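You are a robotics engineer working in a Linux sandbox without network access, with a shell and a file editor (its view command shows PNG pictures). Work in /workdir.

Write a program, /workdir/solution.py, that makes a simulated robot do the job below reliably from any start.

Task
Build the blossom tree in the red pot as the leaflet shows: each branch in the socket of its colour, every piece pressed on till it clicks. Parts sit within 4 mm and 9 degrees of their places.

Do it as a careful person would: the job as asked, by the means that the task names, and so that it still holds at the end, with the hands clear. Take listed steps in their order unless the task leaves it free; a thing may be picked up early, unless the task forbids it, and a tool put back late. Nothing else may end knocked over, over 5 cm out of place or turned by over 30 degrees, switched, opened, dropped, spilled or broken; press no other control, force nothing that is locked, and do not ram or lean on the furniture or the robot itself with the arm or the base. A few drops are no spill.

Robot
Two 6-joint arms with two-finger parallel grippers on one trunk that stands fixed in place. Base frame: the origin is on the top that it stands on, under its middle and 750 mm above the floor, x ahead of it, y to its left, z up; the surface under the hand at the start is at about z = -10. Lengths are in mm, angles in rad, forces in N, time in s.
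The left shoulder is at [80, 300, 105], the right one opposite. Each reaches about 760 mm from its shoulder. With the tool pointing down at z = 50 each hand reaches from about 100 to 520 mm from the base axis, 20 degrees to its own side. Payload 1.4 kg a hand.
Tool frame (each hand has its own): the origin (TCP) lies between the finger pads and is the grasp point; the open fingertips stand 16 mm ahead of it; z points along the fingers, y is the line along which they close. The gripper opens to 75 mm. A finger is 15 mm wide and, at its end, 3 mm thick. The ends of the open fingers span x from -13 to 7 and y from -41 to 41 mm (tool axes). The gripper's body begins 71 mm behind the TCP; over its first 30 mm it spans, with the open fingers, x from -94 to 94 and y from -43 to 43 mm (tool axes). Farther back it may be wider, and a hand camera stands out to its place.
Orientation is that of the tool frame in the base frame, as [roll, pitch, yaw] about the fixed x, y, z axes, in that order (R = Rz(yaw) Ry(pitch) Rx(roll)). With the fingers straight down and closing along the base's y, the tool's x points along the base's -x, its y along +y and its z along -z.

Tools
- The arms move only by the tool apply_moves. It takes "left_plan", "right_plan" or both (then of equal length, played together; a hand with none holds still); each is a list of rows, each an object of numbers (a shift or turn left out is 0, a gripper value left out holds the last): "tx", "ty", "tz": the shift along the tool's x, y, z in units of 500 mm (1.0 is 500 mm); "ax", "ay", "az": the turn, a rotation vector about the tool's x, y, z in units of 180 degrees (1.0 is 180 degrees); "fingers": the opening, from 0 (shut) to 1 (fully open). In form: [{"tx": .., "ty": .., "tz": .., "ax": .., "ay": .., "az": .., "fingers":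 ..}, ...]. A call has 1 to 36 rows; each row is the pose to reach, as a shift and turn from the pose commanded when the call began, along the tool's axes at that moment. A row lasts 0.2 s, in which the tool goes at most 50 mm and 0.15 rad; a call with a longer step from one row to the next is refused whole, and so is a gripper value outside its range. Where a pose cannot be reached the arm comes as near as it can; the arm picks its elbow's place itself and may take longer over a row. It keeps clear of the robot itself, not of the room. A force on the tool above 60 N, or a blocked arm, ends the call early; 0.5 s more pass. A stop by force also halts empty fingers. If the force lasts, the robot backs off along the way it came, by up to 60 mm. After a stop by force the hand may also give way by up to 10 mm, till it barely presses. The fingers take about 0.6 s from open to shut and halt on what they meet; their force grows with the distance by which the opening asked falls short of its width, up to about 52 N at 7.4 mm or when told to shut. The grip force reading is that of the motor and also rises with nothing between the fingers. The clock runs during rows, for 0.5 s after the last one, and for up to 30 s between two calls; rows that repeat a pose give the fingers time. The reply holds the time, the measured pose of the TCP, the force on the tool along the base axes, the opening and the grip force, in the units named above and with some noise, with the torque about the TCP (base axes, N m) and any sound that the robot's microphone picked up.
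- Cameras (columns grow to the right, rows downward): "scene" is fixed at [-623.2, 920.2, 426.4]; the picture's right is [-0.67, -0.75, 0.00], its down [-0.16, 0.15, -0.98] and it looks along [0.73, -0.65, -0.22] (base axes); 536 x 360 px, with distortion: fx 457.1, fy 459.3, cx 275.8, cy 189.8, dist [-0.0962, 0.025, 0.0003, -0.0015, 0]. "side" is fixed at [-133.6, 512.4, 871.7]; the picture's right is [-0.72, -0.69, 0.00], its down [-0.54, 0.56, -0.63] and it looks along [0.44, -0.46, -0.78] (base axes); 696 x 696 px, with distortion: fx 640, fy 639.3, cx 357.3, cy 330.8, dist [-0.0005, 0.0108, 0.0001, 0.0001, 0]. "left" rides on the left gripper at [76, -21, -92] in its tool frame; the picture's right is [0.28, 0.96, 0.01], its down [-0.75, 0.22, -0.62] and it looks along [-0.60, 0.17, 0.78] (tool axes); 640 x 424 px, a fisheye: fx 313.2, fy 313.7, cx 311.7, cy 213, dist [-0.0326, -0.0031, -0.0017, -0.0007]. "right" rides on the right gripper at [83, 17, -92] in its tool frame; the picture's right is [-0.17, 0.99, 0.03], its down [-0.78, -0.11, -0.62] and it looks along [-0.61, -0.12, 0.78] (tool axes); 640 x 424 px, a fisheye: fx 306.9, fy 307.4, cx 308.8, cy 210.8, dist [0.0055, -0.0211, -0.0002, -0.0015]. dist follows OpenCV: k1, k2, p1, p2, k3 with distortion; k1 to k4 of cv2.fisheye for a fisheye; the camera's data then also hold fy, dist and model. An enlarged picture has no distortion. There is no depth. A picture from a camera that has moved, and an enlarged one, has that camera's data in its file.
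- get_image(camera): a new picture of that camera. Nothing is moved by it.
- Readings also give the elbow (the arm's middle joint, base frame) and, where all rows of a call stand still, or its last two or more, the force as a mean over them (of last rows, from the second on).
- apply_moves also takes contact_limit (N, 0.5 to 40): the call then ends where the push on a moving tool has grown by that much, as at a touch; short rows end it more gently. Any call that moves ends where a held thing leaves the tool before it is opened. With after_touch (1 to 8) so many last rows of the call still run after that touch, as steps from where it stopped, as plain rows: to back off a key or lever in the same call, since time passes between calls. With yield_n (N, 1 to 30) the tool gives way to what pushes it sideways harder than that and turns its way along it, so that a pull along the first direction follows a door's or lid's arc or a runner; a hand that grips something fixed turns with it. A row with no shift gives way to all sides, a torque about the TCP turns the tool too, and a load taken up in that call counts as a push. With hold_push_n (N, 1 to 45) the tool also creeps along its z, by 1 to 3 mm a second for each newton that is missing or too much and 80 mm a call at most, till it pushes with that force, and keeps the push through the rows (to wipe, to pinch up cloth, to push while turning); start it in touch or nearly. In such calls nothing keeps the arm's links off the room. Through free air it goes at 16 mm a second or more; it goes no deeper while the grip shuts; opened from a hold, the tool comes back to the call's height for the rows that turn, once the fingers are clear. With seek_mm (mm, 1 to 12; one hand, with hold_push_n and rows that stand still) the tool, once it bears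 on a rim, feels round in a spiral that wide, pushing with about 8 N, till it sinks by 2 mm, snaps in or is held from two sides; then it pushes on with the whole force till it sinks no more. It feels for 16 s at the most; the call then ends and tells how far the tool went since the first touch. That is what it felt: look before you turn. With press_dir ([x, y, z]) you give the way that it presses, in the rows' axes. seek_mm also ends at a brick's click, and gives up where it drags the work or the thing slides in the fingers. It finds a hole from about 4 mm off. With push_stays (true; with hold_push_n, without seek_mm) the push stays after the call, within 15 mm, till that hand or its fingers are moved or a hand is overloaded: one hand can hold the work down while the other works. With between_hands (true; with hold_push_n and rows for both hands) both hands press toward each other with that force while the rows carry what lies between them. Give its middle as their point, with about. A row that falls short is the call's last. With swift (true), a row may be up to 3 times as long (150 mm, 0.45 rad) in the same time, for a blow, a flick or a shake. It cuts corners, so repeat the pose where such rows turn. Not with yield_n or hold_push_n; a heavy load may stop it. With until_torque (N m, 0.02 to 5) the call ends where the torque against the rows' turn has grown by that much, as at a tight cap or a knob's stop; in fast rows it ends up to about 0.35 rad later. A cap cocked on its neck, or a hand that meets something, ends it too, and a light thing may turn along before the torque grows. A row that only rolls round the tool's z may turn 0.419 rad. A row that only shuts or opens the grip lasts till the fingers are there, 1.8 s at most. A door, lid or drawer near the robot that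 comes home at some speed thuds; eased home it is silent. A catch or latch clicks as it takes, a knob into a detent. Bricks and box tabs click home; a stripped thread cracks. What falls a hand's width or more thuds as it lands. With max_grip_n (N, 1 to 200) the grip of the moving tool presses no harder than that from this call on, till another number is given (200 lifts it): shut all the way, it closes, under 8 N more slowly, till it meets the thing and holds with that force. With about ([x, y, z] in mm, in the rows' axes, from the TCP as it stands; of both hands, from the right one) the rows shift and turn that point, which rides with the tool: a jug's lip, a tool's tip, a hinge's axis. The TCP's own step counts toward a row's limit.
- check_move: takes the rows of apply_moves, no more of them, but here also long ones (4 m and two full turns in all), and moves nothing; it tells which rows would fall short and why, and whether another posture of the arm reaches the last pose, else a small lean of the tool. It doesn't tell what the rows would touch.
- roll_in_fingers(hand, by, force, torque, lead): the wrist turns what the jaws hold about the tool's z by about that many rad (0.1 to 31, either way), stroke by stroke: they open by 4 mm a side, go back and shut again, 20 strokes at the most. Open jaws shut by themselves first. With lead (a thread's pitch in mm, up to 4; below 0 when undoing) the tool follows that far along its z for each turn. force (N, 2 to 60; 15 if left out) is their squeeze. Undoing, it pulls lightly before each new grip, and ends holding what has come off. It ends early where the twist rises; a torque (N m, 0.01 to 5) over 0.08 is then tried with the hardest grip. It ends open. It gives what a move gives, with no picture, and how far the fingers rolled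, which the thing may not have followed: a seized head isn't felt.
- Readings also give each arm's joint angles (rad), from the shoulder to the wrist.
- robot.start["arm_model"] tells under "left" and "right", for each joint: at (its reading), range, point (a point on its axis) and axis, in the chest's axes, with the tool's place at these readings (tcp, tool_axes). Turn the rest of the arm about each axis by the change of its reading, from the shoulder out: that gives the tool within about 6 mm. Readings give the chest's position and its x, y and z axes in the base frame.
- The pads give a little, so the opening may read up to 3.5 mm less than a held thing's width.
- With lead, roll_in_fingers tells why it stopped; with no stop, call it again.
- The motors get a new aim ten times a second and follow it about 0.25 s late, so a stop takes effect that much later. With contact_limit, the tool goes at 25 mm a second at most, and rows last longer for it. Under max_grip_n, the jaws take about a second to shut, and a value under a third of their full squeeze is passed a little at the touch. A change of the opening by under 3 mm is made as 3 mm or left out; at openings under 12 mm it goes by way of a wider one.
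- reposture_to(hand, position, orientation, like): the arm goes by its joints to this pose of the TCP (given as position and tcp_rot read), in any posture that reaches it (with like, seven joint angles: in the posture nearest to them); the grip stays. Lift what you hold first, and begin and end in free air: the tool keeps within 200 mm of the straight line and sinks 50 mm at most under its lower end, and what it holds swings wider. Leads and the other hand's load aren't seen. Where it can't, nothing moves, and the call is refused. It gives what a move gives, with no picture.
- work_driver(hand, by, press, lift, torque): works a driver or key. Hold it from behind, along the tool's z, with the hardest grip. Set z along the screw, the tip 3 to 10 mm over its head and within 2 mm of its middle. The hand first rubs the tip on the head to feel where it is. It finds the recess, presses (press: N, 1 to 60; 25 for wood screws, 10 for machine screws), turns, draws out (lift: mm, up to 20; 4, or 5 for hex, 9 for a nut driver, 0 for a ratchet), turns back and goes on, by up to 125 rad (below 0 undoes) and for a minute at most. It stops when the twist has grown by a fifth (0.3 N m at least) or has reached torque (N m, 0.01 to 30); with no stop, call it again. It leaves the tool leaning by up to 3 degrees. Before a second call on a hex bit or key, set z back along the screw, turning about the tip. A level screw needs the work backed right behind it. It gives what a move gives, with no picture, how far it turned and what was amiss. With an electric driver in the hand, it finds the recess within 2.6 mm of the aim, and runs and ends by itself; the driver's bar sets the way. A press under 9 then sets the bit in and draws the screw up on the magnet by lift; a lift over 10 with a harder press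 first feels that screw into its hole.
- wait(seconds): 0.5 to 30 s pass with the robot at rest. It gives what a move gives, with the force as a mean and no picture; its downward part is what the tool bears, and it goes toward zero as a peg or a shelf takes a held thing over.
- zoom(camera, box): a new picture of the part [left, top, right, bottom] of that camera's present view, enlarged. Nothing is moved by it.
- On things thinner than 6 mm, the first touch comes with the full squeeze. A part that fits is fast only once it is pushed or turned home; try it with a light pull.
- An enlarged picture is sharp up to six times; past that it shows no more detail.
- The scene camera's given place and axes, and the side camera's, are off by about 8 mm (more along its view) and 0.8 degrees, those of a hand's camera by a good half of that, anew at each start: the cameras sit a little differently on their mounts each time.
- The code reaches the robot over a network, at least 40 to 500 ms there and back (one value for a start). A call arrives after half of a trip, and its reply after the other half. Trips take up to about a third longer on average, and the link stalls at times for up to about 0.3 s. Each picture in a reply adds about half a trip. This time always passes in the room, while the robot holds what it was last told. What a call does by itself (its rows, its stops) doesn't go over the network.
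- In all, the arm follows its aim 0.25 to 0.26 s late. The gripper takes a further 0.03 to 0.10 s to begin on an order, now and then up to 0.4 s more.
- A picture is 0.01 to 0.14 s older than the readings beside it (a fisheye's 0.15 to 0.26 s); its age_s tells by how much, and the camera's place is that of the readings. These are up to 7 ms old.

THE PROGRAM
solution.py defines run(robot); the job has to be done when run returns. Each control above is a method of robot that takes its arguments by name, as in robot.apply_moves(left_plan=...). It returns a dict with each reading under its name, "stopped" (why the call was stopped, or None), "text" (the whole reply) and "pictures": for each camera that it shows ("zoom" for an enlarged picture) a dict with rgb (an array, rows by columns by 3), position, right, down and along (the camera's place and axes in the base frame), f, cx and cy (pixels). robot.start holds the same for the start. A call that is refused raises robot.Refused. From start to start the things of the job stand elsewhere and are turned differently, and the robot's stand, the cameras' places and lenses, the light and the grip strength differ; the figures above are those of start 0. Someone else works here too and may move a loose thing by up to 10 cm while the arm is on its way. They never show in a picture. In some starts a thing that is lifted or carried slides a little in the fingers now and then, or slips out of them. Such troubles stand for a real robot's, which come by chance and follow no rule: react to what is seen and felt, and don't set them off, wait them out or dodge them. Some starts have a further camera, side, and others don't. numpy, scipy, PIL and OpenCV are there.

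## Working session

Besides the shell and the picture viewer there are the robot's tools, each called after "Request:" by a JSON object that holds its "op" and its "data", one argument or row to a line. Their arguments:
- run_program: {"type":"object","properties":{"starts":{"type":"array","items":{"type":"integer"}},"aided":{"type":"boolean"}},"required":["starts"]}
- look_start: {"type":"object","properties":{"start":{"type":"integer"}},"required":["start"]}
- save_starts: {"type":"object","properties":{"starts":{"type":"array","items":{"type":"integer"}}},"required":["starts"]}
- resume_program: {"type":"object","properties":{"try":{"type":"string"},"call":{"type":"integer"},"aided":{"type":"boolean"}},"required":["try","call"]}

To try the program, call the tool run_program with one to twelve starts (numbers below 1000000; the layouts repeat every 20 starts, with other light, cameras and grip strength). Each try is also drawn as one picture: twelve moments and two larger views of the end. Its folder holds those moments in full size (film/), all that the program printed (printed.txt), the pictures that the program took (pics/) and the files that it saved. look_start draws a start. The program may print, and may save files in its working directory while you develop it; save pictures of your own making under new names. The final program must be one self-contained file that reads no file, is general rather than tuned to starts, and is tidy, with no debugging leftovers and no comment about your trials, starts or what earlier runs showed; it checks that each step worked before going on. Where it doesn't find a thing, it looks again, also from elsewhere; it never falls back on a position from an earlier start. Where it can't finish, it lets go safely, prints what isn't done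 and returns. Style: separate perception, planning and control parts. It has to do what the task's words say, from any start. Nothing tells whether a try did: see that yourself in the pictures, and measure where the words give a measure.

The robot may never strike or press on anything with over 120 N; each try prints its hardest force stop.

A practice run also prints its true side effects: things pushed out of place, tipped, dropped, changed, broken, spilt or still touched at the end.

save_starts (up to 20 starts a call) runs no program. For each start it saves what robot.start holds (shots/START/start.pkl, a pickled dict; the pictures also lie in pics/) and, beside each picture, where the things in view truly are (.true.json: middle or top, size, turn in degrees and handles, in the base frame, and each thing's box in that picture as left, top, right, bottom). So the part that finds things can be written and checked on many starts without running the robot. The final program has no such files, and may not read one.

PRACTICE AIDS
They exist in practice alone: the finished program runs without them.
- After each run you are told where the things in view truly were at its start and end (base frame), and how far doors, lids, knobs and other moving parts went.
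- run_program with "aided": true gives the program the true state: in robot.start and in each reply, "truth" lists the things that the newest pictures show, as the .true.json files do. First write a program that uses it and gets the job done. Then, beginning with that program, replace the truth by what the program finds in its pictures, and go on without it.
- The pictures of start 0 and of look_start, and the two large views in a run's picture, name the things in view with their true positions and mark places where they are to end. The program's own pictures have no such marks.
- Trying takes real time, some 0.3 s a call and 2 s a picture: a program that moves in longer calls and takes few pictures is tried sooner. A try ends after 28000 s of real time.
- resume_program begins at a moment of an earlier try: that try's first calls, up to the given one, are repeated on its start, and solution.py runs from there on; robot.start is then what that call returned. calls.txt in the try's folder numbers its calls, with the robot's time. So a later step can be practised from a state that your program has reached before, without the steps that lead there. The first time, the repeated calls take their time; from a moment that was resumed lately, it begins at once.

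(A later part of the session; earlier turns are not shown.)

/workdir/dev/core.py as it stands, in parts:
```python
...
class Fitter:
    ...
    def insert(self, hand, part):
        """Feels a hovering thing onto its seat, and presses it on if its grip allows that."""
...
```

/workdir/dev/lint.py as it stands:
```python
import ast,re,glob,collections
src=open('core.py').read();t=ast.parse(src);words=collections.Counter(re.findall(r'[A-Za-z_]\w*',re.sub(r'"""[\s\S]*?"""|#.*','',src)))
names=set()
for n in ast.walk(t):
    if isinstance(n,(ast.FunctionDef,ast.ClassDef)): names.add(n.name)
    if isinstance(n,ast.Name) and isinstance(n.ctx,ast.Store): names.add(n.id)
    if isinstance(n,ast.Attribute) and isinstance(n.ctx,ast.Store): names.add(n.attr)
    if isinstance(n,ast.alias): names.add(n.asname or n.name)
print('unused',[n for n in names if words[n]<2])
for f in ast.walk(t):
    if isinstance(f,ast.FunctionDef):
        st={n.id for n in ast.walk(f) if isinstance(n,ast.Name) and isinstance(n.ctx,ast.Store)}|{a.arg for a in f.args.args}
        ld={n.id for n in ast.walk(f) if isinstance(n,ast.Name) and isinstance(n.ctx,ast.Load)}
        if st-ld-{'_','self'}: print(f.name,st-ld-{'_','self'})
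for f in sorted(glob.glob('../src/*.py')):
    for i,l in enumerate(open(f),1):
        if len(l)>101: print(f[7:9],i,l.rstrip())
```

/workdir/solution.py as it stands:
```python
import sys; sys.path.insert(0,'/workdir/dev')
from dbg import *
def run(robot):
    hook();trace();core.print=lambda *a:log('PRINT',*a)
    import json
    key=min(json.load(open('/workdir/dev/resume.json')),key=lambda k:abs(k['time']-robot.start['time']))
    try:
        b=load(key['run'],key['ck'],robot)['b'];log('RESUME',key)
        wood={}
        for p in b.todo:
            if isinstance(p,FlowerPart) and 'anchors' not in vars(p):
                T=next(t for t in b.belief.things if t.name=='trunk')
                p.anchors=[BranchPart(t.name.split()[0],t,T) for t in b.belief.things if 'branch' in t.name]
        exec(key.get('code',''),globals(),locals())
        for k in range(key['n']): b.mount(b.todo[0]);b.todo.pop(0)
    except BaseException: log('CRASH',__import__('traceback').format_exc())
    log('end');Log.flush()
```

```bash
cd /workdir; for d in $(ls runs | cut -c1-3 | sort -u | tail -22); do echo -n "$d:$(cat <(ls runs/${d}_*/ 2>/dev/null) | wc -l) "; done; echo; ls view | head -20 | tr '\n' ' '; cd dev; python3 build.py final; python3 lint.py; python3 -c "
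import sys;sys.path.insert(0,'/workdir');import solution;print(solution.run)"; diff <(cat src_060/*.py) <(cat ../src/*.py); cat sm.sh; cat build.py
```

```text
040:145 041:28 042:177 043:5282 044:6315 045:3738 046:7567 047:1746 048:71 049:562 050:406 051:112 052:71 053:4 054:23 055:0 056:0 057:0 058:0 059:23 060:23 061:0 
a.png leaf.png side_0.png side_12.png side_16.png side_4.png side_8.png unused []
<function run at 0x7f54f4ee85e0>
0a1,2803
> """Builds the blossom tree in the red pot.
> 
> Parts of this file: geometry, the robot's and the kit's shapes, perception, planning, control
> and the job itself.  Lengths are in mm, angles in rad and forces in N.
> """
> import re
> from contextlib import ExitStack, contextmanager, suppress
> from copy import copy
> from functools import cache, partial
> from itertools import product
> from operator import itemgetter
> 
> import cv2
> import numpy as np
> from scipy.interpolate import CubicSpline
> from scipy.linalg import block_diag
> from scipy.ndimage import gaussian_filter, map_coordinates
> from scipy.spatial.distance import cdist
> from scipy.spatial.transform import Rotation
> 
> # ======================================================================================
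> # Geometry
> # ======================================================================================
> 
> DEG = np.pi / 180
> X, Y, Z = np.eye(3)
> norm, first = np.linalg.norm, itemgetter(0)
> 
> 
> def turn(vector):
>     return Rotation.from_rotvec(vector).as_matrix()
> 
> 
> def turn_vector(matrix):
>     return Rotation.from_matrix(matrix[..., :3, :3]).as_rotvec()
> 
> 
> def skew(v):
>     return np.array([[0, -v[2], v[1]], [v[2], 0, -v[0]], [-v[1], v[0], 0]])
> 
> 
> def about(axis, angle):
>     """Rotation matrices about a unit axis, for one angle or many."""
>     k, angle = skew(axis), np.asarray(angle, float)[..., None, None]
>     return np.eye(3) + np.sin(angle) * k + (1 - np.cos(angle)) * (k @ k)
> 
> 
> def pose(rotation=np.eye(3), at=(0, 0, 0)):
>     at = np.asarray(at, float)
>     out = np.zeros(np.broadcast_shapes(rotation.shape[:-2], at.shape[:-1]) + (4, 4))
>     out[..., :3, :3], out[..., :3, 3], out[..., 3, 3] = rotation, at, 1
>     return out
> 
> 
> def upright(at, yaw=0.0):
>     return pose(about(Z, yaw), at)
> 
> 
> def small_pose(step):
>     return pose(turn(step[..., 3:]), step[..., :3])
> 
> 
> def inverse(frame):
>     return pose(frame[:3, :3].T, -frame[:3, :3].T @ frame[:3, 3])
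> 
> 
> def carry(frame, points):
>     """Points given in a frame (or in each of many), in the axes that the frame is given in."""
>     if frame.ndim == 2:
>         return np.asarray(points) @ frame[:3, :3].T + frame[:3, 3]
>     return points @ frame[..., :3, :3].swapaxes(-1, -2) + frame[..., None, :3, 3]
> 
> 
> def raised(frame, height):
>     return pose(at=np.multiply.outer(height, Z)) @ frame
> 
> 
> def adjoint(frame):
>     """Takes a small motion (shift, turn) in a frame's own axes to the outer axes."""
>     out = np.zeros((6, 6))
>     out[:3, :3] = out[3:, 3:] = frame[:3, :3]
>     out[:3, 3:] = skew(frame[:3, 3]) @ frame[:3, :3]
>     return out
> 
> 
> def between(start, end, shares):
>     """Poses on the straight way from start to end."""
>     shares = np.asarray(shares, float)[:, None]
>     spin = turn(shares * turn_vector(end[:3, :3] @ start[:3, :3].T))
>     return pose(spin @ start[:3, :3], start[:3, 3] + shares * (end - start)[:3, 3])
> 
> 
> def yaw_of(frame):
>     return np.arctan2(frame[1, 0], frame[0, 0])
> 
> 
> def lean_of(frame):
>     return np.arccos(np.clip(frame[2, 2], -1, 1))
> 
> 
> def unit(v):
>     return v / norm(v, axis=-1, keepdims=True)
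> 
> 
> def angle_between(a, b):
>     return np.arccos(np.clip((a * b).sum(-1), -1, 1))
> 
> 
> def towards(start, goal, angle):
>     """Rotations by some angles that take directions towards others."""
>     return turn(unit(np.cross(start, goal) + 1e-9) * np.asarray(angle)[..., None])
> 
> 
> def ring(count, phase=0.0):
>     angles = phase + np.arange(count) * 2 * np.pi / count
>     return np.c_[np.cos(angles), np.sin(angles), np.zeros(count)]
> # ======================================================================================
> # The robot's shape
> # ======================================================================================
> 
> SHOULDERS = {"left": np.array([60, 300, 105.1]), "right": np.array([60, -300, 105.1])}
> JOINT_AXES = np.array([Z, Y, Y, Y, Z, X])
> JOINT_POINTS = np.array([[0, 0, 0], [20, 0, 0], [20, 0, 264], [265, 0, 324], [339, 0, 324],
>                          [339, 0, 324.0]])
> TOOL_AT_ZERO = pose(about(Y, np.pi / 2), [505.3, 0, 280])
> JOINT_LOW = np.array([-2.58, -1.535, -1.33, -1.535, -1.535, -2.059])
> JOINT_HIGH = np.array([2.58, 2.059, 1.483, 1.535, 1.535, 2.059])
> JOINT_STIFFNESS = np.array([80, 80, 80, 10, 10, 10]) * 1000.0  # N mm / rad
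> JOINT_FRICTION = np.array([0.26, 0.33, 0.07, 0.23, 0.19, 0.12]) * DEG  # as a lag behind the aim
> SWING_BACKLASH = 0.12 * DEG
> LINK_MASSES = [(1, 1.4, [20, 0, 132]), (2, 1.0, [140, 0, 315]), (3, 0.45, [320, 0, 350]),
>                (4, 0.4, [370, 0, 324]), (5, 0.7, [420, 0, 315])]
> FULL_OPENING = 75.0
> 
> 
> def links(joints):
>     """How each link has moved from the zero posture, in the shoulder's frame."""
>     out, frame = [], np.eye(4)
>     for i, (axis, point) in enumerate(zip(JOINT_AXES, JOINT_POINTS)):
>         rotation = about(axis, joints[..., i])
>         frame = frame @ pose(rotation, point - rotation @ point)
>         out.append(frame)
>     return out
> 
> 
> def tool_pose(joints):
>     return links(joints)[-1] @ TOOL_AT_ZERO
> 
> 
> def joint_twists(joints):
>     """The motion that a turn of each joint causes, as columns, about the shoulder's origin."""
>     return np.array([adjoint(frame) @ np.r_[np.cross(point, axis), axis]
>                      for frame, axis, point in zip(links(joints), JOINT_AXES, JOINT_POINTS)]).T
> 
> 
> def weight_torques(joints):
>     """What the arm's own weight puts on each joint, in N m."""
>     frames, twists, out = links(joints), joint_twists(joints), np.zeros(6)
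>     for link, mass, centre in LINK_MASSES:
>         force = -9.81e-3 * mass * Z
>         load = np.r_[force, np.cross(carry(frames[link], centre), force)]
>         out[:link + 1] += (twists.T @ load)[:link + 1]
>     return out
> 
> 
> def joints_for(tool):
>     """Elbow-up joint angles for tool poses in the shoulder's frame; NaN where out of reach."""
>     wrist = tool[..., :3, 3] + tool[..., :3, :3] @ np.array([-44, 0, -166.3])
>     swing = np.arctan2(wrist[..., 1], wrist[..., 0])
>     m = about(Z, -swing) @ tool[..., :3, :3] @ TOOL_AT_ZERO[:3, :3].T
>     pitch = np.arctan2(-m[..., 2, 0], m[..., 0, 0])
>     out = np.hypot(wrist[..., 0], wrist[..., 1]) - 74 * np.cos(pitch) - 20
>     up = wrist[..., 2] + 74 * np.sin(pitch)
>     upper, fore, span = 264, np.hypot(245, 60), np.hypot(out, up)
>     with np.errstate(invalid="ignore"):
>         rise = np.arctan2(up, out) + np.arccos((upper**2 + span**2 - fore**2) / (2 * upper * span))
>     shoulder = np.pi / 2 - rise
>     elbow = (np.arctan2(60, 245) - shoulder
>              - np.arctan2(up - upper * np.sin(rise), out - upper * np.cos(rise)))
>     return np.stack([swing, shoulder, elbow, pitch - shoulder - elbow,
>                      np.arcsin(np.clip(m[..., 1, 0], -1, 1)),
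>                      np.arctan2(-m[..., 1, 2], m[..., 1, 1])], -1)
> 
> 
> def joint_room(joints):
>     """Distance to the nearest joint limit; negative beyond it or out of reach."""
>     return np.nan_to_num(np.minimum(joints - JOINT_LOW, JOINT_HIGH - joints).min(-1), nan=-1)
> 
> 
> def unfolded(joints):
>     """How much farther than they must wrist and hand keep from the shoulder's post and its axis."""
>     frames = links(np.nan_to_num(joints))
>     balls = [(frames[3], [[265, 0, 324], [302, 0, 324], [339, 0, 324]], 143),
>              (frames[5], [[395, 0, 324], [450, 0, 324], [505, 0, 324]], 131)]
>     out = (carry(frames[3], JOINT_POINTS[4:5])[..., 0, :] * frames[0][..., :3, 0]).sum(-1) - 65
>     for frame, points, radius in balls:
>         points = carry(frame, np.array(points, float))
>         nearest = np.clip(points[..., 2:], -105, 0) * Z
>         out = np.minimum(out, norm(points - nearest, axis=-1).min(-1) - radius)
>     return out
> 
> 
> def tool_turn(heading, tilt, roll=0.0):
>     """Fingers down, then tilted to point towards the heading and rolled about it."""
>     return about(Z, heading) @ about(X, roll) @ about(Y, -tilt) @ np.diag([-1.0, 1, -1])
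> 
> 
> def ball_row(start, end, count):
>     """Balls (x, y, z, radius) from one to another."""
>     return np.linspace(start, end, count)
> 
> 
> LINK_BALLS = [
>     ball_row([0, 0, -80, 60], [15, 0, 0, 62], 3),
>     ball_row([20, 0, 45, 48], [20, 0, 264, 48], 7),
>     np.vstack([[[20, 0, 264, 58], [60, 0, 310, 52]],
>                ball_row([100, 0, 324, 42], [265, 0, 324, 44], 6)]),
>     ball_row([300, 0, 350, 44], [339, 0, 380, 46], 2),
>     ball_row([339, 0, 324, 44], [390, 0, 324, 38], 3),
> ]
> # Sections of a finger: z, front x, back x, thickness.
> FINGER_SECTIONS = np.array([[15.8, 7, -4.2, 2.7], [-11, 7, -26.8, 7.5], [-41, 7, -56, 18],
>                             [-72, 7, -94, 26]])
> FINGERTIP = np.array([1.4, 0, 15.8])
> PINCH = FINGERTIP - 7 * Z  # where things are held
> 
> 
> def swivels(angles):
>     """Turns about the line between the fingers' pads, in the tool's frame."""
>     return pose(about(Y, angles), PINCH) @ pose(at=-PINCH)
> 
> 
> def finger_solids(opening):
>     solids = []
>     for side in (1, -1):
>         rims = [np.array([[x, side * (opening / 2 + y), z] for x in (front, back)
>                           for y in (0, thick)]) for z, front, back, thick in FINGER_SECTIONS]
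>         solids += [(colour, np.vstack(rims[i:i + 2]))
>                    for i, colour in enumerate(("finger", "robot", "robot"))]
>     return solids
> 
> 
> def finger_section(z):
>     return [np.interp(-z, -FINGER_SECTIONS[:, 0], FINGER_SECTIONS[:, i]) for i in (1, 2, 3)]
> 
> 
> def in_fingers(points, opening, margin=0.5):
>     """Whether points in the tool's frame lie inside a finger."""
>     x, y, z = points[..., 0], abs(points[..., 1]) - opening / 2, points[..., 2]
>     front, back, thick = finger_section(z)
>     return np.max([x - front, back - x, -y, y - thick, z - FINGERTIP[2]], 0) < margin
> 
> 
> def hand_balls(opening, camera_at):
>     """Balls that cover the fingers, the gripper's body and the camera, in the tool's frame."""
>     rows = []
>     for z in (14.5, 11.5, 8, 4, -1, -7, -14, -22, -32, -44, -60):
>         front, back, thick = finger_section(z)
>         r, count = thick / 2, int((front - back) / (1.3 * thick)) + 1
>         for y in (opening / 2 + r, -opening / 2 - r):
>             rows.append(ball_row([front - r, y, z, 1.15 * r], [back + r, y, z, 1.15 * r], count))
>     rows += [ball_row([x, -32, -86, 20], [x, 32, -86, 20], 4) for x in (-10, -44, -78)]
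>     lens = np.r_[camera_at + [8, 0, -8], 20]
>     rows += [ball_row([5, 0, -105, 12], lens - [12, 0, 5, 7], 5), [lens]]
>     return np.vstack(rows)
> # ======================================================================================
> # The kit's shapes, at nominal size; the true size is one common factor that is measured
> # ======================================================================================
> 
> # How each material looks: hue and its tolerance (degrees), least and most saturation, least and
> # most brightness.
> HUES = {
>     "bark": (18, 16, 0.25, 0.6, 0, 115), "pin": (72, 16, 0.35, 0.85, 50, 999),
>     "red": (358, 17, 0.45, 1, 0, 999), "blue": (222, 22, 0.45, 1, 0, 999),
>     "green": (130, 24, 0.42, 1, 0, 999), "white": (0, 180, 0, 0.14, 110, 999),
>     "stem": (95, 28, 0.42, 1, 0, 130), "petal": (49, 12, 0.6, 1, 0, 999),
>     "leaf": (112, 26, 0.45, 1, 0, 999), "dark": (25, 40, 0, 0.5, 0, 90),
>     "finger": (0, 180, 0, 0.15, 0, 90),
> }
> MATERIALS = list(HUES) + ["robot", "plain"]  # the last two only hide what lies behind them
> PLAIN = MATERIALS.index("plain")
> 
> 
> class Shape:
>     """Convex solids for the cameras, balls and boxes for the planner, and colour probes.
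> 
>     A probe (point, material, weight) tells what a search should or should not see at a point.
>     """
> 
>     def __init__(self, solids, balls=(), boxes=(), probes=()):
>         self.materials = np.array([MATERIALS.index(material) for material, _ in solids])
>         self.points = np.vstack([points for _, points in solids])
>         self.starts = np.cumsum([0] + [len(points) for _, points in solids])
>         self.centre = (self.points.min(0) + self.points.max(0)) / 2
>         self.size = 2 * norm(self.points - self.centre, axis=1).max()
>         self.balls = np.vstack(balls) if len(balls) else np.zeros((0, 4))
>         self.boxes, self.probes = list(boxes), list(probes)
> 
> 
> def lathe(profile, at=(0, 0, 0)):
>     return np.vstack([1.008 * r * ring(20) + z * Z for r, z in profile]) + at
> 
> 
> def block(levels, frame=np.eye(4)):
>     return carry(frame, [[i * x, j * y, z] for x, y, z in levels for i in (1, -1) for j in (1, -1)])
> 
> 
> def oval(levels, count=72):
>     rim = ring(count) / norm(ring(count), 3.94, axis=1, keepdims=True)
>     return np.vstack([rim * [x, y, 0] + z * Z for x, y, z in levels])
> 
> 
> def box(low, high):
>     """A box for the planner: its middle's frame and its half sizes."""
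>     return pose(at=np.add(low, high) / 2), np.subtract(high, low) / 2
> 
> 
> def balls_at(centres, radius):
>     return np.c_[centres, np.full(len(centres), radius)]
> 
> 
> def limb_curve(knots):
>     return CubicSpline(np.linspace(0, 1, len(knots)), knots)
> 
> 
> def limb(knots, pieces, material="bark"):
>     """Solids and balls of a bent limb through knots (x, y, z, radius)."""
>     curve, shares = limb_curve(knots), np.linspace(0, 1, pieces + 1)
>     along = unit(curve(shares, 1)[:, :3])
>     u = unit(np.cross(along, np.cross(along[0], along[-1] + [0.013, 0.017, 0.01])))
>     rims = [c[:3] + 1.008 * c[3] * ring(20) @ np.array([a, b, Z])
>             for c, a, b in zip(curve(shares), u, np.cross(along, u))]
>     return ([(material, np.vstack(rims[i:i + 2])) for i in range(pieces)],
>             curve(np.linspace(0, 1, 2 * pieces)))
> 
> 
> PIN_HEIGHT, COLLAR_HEIGHT = 8.8, 4.5
> 
> 
> def twig(knots, pieces=6):
>     """A limb that ends in a collar with an upright pin."""
>     solids, balls = limb(knots, pieces)
>     pin = knots[-1, :3] + COLLAR_HEIGHT * Z
>     solids += [("pin", lathe([(1.95, 0), (1.95, 6.4), (1.56, 7.8), (0.88, PIN_HEIGHT)], pin)),
>                ("bark", lathe([(4.0, -COLLAR_HEIGHT), (4.45, -1.6), (4.45, 0)], pin))]
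>     probes = [(b[:3], "bark", 0.3) for b in balls[1::2]] + [(pin + 4 * Z, "pin", 1.0)]
>     return solids, np.vstack([balls, [*(pin - 2 * Z), 5], [*(pin + 6 * Z), 3]]), probes
> 
> 
> BRANCH_LENGTHS = {"red": 100.9, "blue": 95.7, "white": 88.75, "green": 82.9}
> BRANCH_PINS = {"tip": (100, 0, 38.6), "left": (48.8, 26.5, 44.7), "right": (49.8, -27.6, 32.7)}
< truncated lines 356-2513 >
...)
>         part.thing.root().loosen([1.5, 1.5, 0], [0, 0, DEG])
>         self.watch(hands, part)
>         if not part.sits():
>             raise Trouble(f"the {part.name} does not sit right")
> 
>     def look_at(self, part, enough=0.5):
>         """Looks closely for a thing, from several sides if need be; gives the hand that sees it."""
>         place = part.thing.centre()
>         for hand in sorted(self.crew.hands, key=lambda hand: norm(place - SHOULDERS[hand.side])):
>             self.crew.park(self.crew.other(hand))
>             if (self.crew.face(hand, place, (140, 260), aside=0.8)
>                     and self.see(hand, part, 2, 5 * DEG, enough)):
>                 return hand
>         return None
> 
>     def is_seated(self, part):
>         hand = self.look_at(part)
>         if hand:
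>             self.watch([hand], part)
>         return bool(hand) and part.sits()
> 
>     def choose_press(self, part):
>         """Clears the way for the hand that is to press on a part; gives the forces and the way."""
>         crew = self.crew
>         for hand, tool, anchor, helper_tool in self.chooser.presses(part):
>             for mover in crew.hands if anchor else [crew.other(hand)]:
>                 crew.park(mover)
>             joints = hand.arm.joints_for(tool)
>             per_newton = strain(hand.arm, joints, part.summit(), -Z)
>             forces = list(part.forces)
>             while forces[-1] >= part.forces[-1] / 2:
>                 if hand.can_aim_at(joints + forces[-1] * per_newton):
>                     return forces, hand, tool, anchor, helper_tool
>                 forces.pop()
>         raise Trouble(f"there is no room to press on the {part.name}")
> 
>     @contextmanager
>     def touching(self, hand, part, stance):
>         """Keeps the shut fingers of a hand on a part meanwhile, in a pose against its top."""
>         def tool(height):
>             return pose(at=part.summit() + height * Z) @ stance
> 
>         _, way = way_out(self.crew.space(hand, opening=0), tool(8))
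>         self.crew.reach(hand, pose(at=way) @ tool(8), 10.0, opening=0)
>         hand.line(tool(8))
>         self.watch([hand], part)
>         hand.settle(tool(3), FINGERTIP)
>         hand.line(tool(-0.5), 2.0, free=False)
>         yield
>         hand.line(tool(8), free=False)
>         self.crew.back_off(hand)
> 
>     def push_home(self, part):
>         """Presses a thing on with the fingertips; the other hand keeps the tree from tipping."""
>         forces, hand, tool, anchor, helper_tool = self.choose_press(part)
>         helper, stance = self.crew.other(hand), pose(at=-part.summit()) @ tool
>         part.bad_presses.append(tool)
>         with ExitStack() as stack:
>             if anchor:
>                 part.bad_presses.append(helper_tool)
>                 helper_stance = pose(at=-anchor.summit()) @ helper_tool
>                 stack.enter_context(self.touching(helper, anchor, helper_stance))
>                 stack.enter_context(helper.bearing_on(anchor.summit(), STEADYING_FORCE))
>             with self.touching(hand, part, stance):
>                 if not part.clicked():
>                     hand.press(part.summit(), forces, part.give, part.stir)
>         self.check_seated([hand], part)
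>         if not part.clicked():
>             raise Trouble(f"the {part.name} did not click")
> # ======================================================================================
> # The job: the leaflet's steps
> # ======================================================================================
> 
> # The leaflet's order, and what goes on each twig.
> BRANCH_ORDER = ("blue", "red", "green", "white")
> FLOWER_ORDER = ("red", "blue", "white", "green")
> TWIG_FLOWERS = {"right": "sprig", "left": "blossom", "tip": "blossom"}
> ATTEMPTS, REGRIPS = 7, 4
> 
> 
> class Builder:
>     """Works through the leaflet, and sorts things out when a step goes wrong."""
> 
>     def __init__(self, robot):
>         self.crew = Crew(robot)
>         self.survey, self.chooser = Survey(self.crew), Chooser(self.crew)
>         self.belief, self.fitter = self.crew.belief, Fitter(self.crew, self.chooser)
>         self.pot, self.first_yaw, self.flowers, self.todo = None, 0.0, [], []
> 
>     def take_stock(self):
>         self.pot, trunk, branches = self.survey.find_wood()
>         self.first_yaw = yaw_of(self.pot.pose())
>         limbs = [BranchPart(colour, branches[colour], trunk) for colour in BRANCH_ORDER]
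>         pins = [(kind, branches[colour], twig, branch_pin(colour, twig), limbs)
>                 for colour in FLOWER_ORDER for twig, kind in TWIG_FLOWERS.items()]
>         pins += [("blossom", trunk, twig, CROWN_PINS[twig], []) for twig in ("right", "left")]
>         self.flowers = [Thing(self.belief, kind, flower_shape(kind)) for kind, *_ in pins]
>         self.todo = [TrunkPart("trunk", trunk, self.pot, np.eye(4)), *limbs]
>         self.todo += [FlowerPart(flower, self.flowers, *pin[1:])
>                       for flower, pin in zip(self.flowers, pins)]
>         self.find_flowers(self.flowers)
> 
>     def find_flowers(self, flowers):
>         """Finds some flowers, with a close look at each stray one, which may have toppled."""
>         task = copy(self.todo[-1])
>         for task.thing in self.survey.find_flowers(flowers):
>             self.fitter.look_at(task)
> 
>     def spins_to(self, angle):
>         """The steps of a turn about the pot's axis that ends at an angle from its first yaw."""
>         frame = self.pot.pose()
>         steps = np.linspace(0, self.first_yaw + angle - yaw_of(frame), 13)
>         return frame @ upright((0, 0, 0), steps) @ inverse(frame)
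> 
>     def choose_turn(self, hand, trunk):
>         """By how much to turn the pot, if the work would else be too cramped."""
>         pot, options = self.pot, [(0.0, 0.0)]
>         space = self.crew.space(hand, ignore=[pot, *self.belief.arms])
>         for angle in np.array([0, -12, -22, 12, 22]) * DEG:
>             spins = self.spins_to(angle)
>             if space.clearance(hand.arm.joints_for(spins @ hand.arm.pose())).min() > 3:
>                 with self.belief.imagining():
>                     pot.local = spins[-1] @ pot.local
>                     trunk.take_as_seated()
>                     ease = self.chooser.ease(self.todo[1:])
>                 options.append((ease * (1 - abs(angle)), angle))
>                 if ease == 1:
>                     break
>         return max(options, key=first)[1]
> 
>     def turn_tree(self, hand, trunk):
>         """Turns the pot by the trunk; in several goes where it lags behind the hand."""
>         pot, helper, angle = self.pot, self.crew.other(hand), self.choose_turn(hand, trunk)
>         for past in np.sign(angle) * np.array([2, 4, 6]) * DEG:
>             if np.sign(angle) * (self.first_yaw + angle - yaw_of(pot.pose())) < 1.5 * DEG:
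>                 break
>             self.crew.park(helper)
>             tools = self.spins_to(angle + past) @ hand.arm.pose()
>             pot.hand_to(hand.arm)
>             try:
>                 hand.creep(tools, free=False)
>                 hand.line(hand.arm.pose(), free=False)
>             finally:
>                 pot.stand(upright(pot.pose()[:3, 3], yaw_of(pot.pose())), POT_HEIGHT, 2.0)
>             self.fitter.post_helper(hand, trunk)
>             trunk.thing.loosen(0.5, 2 * DEG)
>             self.fitter.watch([hand, helper], trunk)
> 
>     def move_neighbour(self, part):
>         """Takes away the flower that hems in those for a part the most."""
>         pairs = [(norm(other.centre() - flower.centre()), other) for flower in part.loose()
>                  for other in self.flowers if other.is_loose() and other not in part.choices]
>         distance, neighbour = min(pairs, key=first, default=(np.inf, None))
>         if distance < 60:
>             task = copy(part)
>             task.thing, task.choices = neighbour, [neighbour]
>             self.mount(self.chooser.stop(task))
> 
>     def choose_flower(self, part):
>         """Settles which flower a part gets; gives the hand for it.
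> 
>         A flower that this hand cannot take well is first stood on a free place of the table.
>         """
>         part.thing = next(flower for flower in part.choices if flower.holder is None)
>         hands, enough = self.crew.hands, 0.0
>         if part.holder:
>             left, right = (self.chooser.rate_placing(hand, part).max() for hand in hands)
>             hands, enough = [hands[int(right > min(left, 0.45))]], 0.2 * max(left, right)
>         for regrips_left in range(REGRIPS if part.holder else 0, -1, -1):
>             rating, flower, hand = self.chooser.best_flower(hands, part)
>             if rating > enough or not part.loose() or not regrips_left:
>                 break
>             stop = self.chooser.stop(part)
>             if self.chooser.best_flower(self.crew.hands, stop)[0]:
>                 self.mount(stop)
>                 hands, enough = self.crew.hands, enough / 4
>             else:
>                 self.move_neighbour(part)
>         if flower is None:
>             part.thing.turn_known = False
>             raise Cramped(f"no {part.thing.name} can be gripped")
>         part.thing = flower
>         return hand
> 
>     def choose_hand(self, part):
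>         """Gives the hand for a part's wood, which is first righted if it has fallen awkwardly."""
>         thing = part.thing
>         for regrips_left in range(REGRIPS if part.holder else 0, -1, -1):
>             left, right = (self.chooser.best_grip(hand, part)[0] for hand in self.crew.hands)
>             racked = all(norm(thing.pose() - rack) < 8 for rack in thing.taken_from[:1])
>             if max(left, right) > (0 if racked else 0.015) or not regrips_left:
>                 return self.crew.hands[int(right > 2 * left)]
>             self.mount(self.chooser.stop(part))
> 
>     def fetch(self, part):
>         """Gets a part's thing into a hand that can place it."""
>         hand = self.choose_flower(part) if isinstance(part, FlowerPart) else self.choose_hand(part)
>         self.fitter.pick(hand, part)
>         return hand
> 
>     def advance(self, part):
>         """Does what is left to do for a part."""
>         if not part.placed:
>             hand = self.crew.carrier(part.thing) or self.fetch(part)
>             if not part.clicked():
>                 self.fitter.bring(hand, part)
>                 self.fitter.insert(hand, part)
>             if part.clicked() and part.holder is self.pot:
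>                 self.turn_tree(hand, part)
>             self.fitter.release(hand, part)
>         if part.holder and not part.clicked():
>             self.fitter.push_home(part)
> 
>     def put_back(self, part):
>         self.advance(self.chooser.stop(part))
> 
>     def free_hands(self, part):
>         """Gets both hands into free air; gives the one that still holds a part's thing."""
>         carrier = self.crew.carrier(part.thing)
>         if carrier and carrier.holds():
>             carrier.line(raised(carrier.arm.pose(), part.depth + 5))
>         elif carrier:
>             part.thing.put(None, part.thing.taken_from[-1], [3] * 3 + [3 * DEG] * 3)
>             part.reshape()
>             carrier, part.thing.turn_known = None, False
>         for hand in self.crew.hands:
>             if hand is not carrier and 3 < hand.arm.opening < part.opening - 3:
>                 hand.grip(part.opening)
>             self.crew.back_off(hand)
>         return carrier
> 
>     def recover(self, part, trouble):
>         """Finds out afresh how things stand after a step went wrong."""
>         if part.clicked() and not part.placed:
>             return
>         crew, thing, carrier = self.crew, part.thing, self.free_hands(part)
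>         if isinstance(trouble, Cramped):
>             part.brush = min(part.brush + 2, 6)
>             self.survey.find_leaflet()
>         if carrier and (isinstance(trouble, BadGrip)
>                         or not self.fitter.see(carrier, part, 2, 5 * DEG)):
>             part.bad_grips.append(inverse(thing.local))
>             self.put_back(part)
>         if part.holder and (carrier or part.placed):
>             self.survey.find_tree(self.pot, crew.other(carrier))
>         if part.holder and part.placed and not part.clicked() and not self.fitter.is_seated(part):
>             part.placed = False
>             thing.hand_to(None)
>         if thing.holder is None and not thing.turn_known:
>             if thing in self.flowers:
>                 self.survey.missed_at.append(thing.centre())
>                 self.find_flowers([flower for flower in self.flowers
>                                    if not (flower.holder or flower.turn_known)])
>             elif not self.fitter.look_at(part, enough=0.7):
>                 self.survey.find_fallen(thing)
> 
>     def mount(self, part):
>         trouble = None
>         for _ in range(ATTEMPTS):
>             try:
>                 if trouble:
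>                     self.recover(part, trouble)
>                 return self.advance(part)
>             except Trouble as error:
>                 print(f"{part.name}: {error}")
>                 trouble = error
>         raise Trouble(f"the {part.name} could not be fitted")
> 
>     def build(self):
>         while self.todo:
>             self.mount(self.todo[0])
>             self.todo.pop(0)
> 
>     def leave(self):
>         """Puts down what is still held and takes both hands clear."""
>         for part in self.todo[:1]:
>             with suppress(Trouble):
>                 if self.free_hands(part):
>                     self.put_back(part)
>         for step in (self.crew.let_go, self.crew.back_off, self.crew.park):
>             for hand in self.crew.hands:
>                 with suppress(Trouble):
>                     step(hand)
> 
> 
> def run(robot):
>     builder = Builder(robot)
>     try:
>         builder.take_stock()
>         builder.build()
>     except Exception as trouble:
>         print(f"Stopped: {trouble}.")
>         print("Not done:", ", ".join(part.name for part in builder.todo) or "the whole tree")
>     builder.leave()
#!/bin/bash
# summary of a run's logs
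for d in /workdir/runs/$1_start*; do echo "== $(basename $d) $(grep -c PART $d/log.txt) parts $(tail -1 $d/log.txt | cut -c1-30)"; grep "PRINT\|CRASH\|ANEW\|Error" $d/log.txt | grep -v "Not done\|Stopped" | sed 's/PRINT//; s/ branch//g; s/^\[\([0-9]*\) [^]]*\]/\1/' | cut -c1-${2:-140} | head -${3:-6}; done
import sys,glob
src='\n\n'.join(open(f).read() for f in sorted(glob.glob('/workdir/src/*.py')))
open('/workdir/dev/core.py','w').write(src)
if len(sys.argv)>1:
    if sys.argv[1]=='final': open('/workdir/solution.py','w').write(src)
    else: open('/workdir/solution.py','w').write("import sys; sys.path.insert(0,'/workdir/dev')\n"+open(sys.argv[1]).read())cat: 'src_060/*.py': No such file or directory
```

```bash
cd /workdir; find runs -name 'ov_*.jpg' -delete; find runs -name 'pic_*.pkl' -delete; find runs -name 'ck_[0-9]*.pkl' -delete; du -sh runs dev shots; for d in dev/src_0*; do echo -n "$d:$(ls $d | wc -l) "; done; mkdir -p dev/src_062; cp src/*.py dev/src_062/; cd dev; python3 build.py final; wc -l ../solution.py; awk 'length>100' ../solution.py | wc -l
```

```text
558M	runs
1.4M	dev
106M	shots
dev/src_044:9 dev/src_046:9 dev/src_047:9 dev/src_052:9 dev/src_054:0 dev/src_059:0 dev/src_060:0 2819 ../solution.py
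0
```

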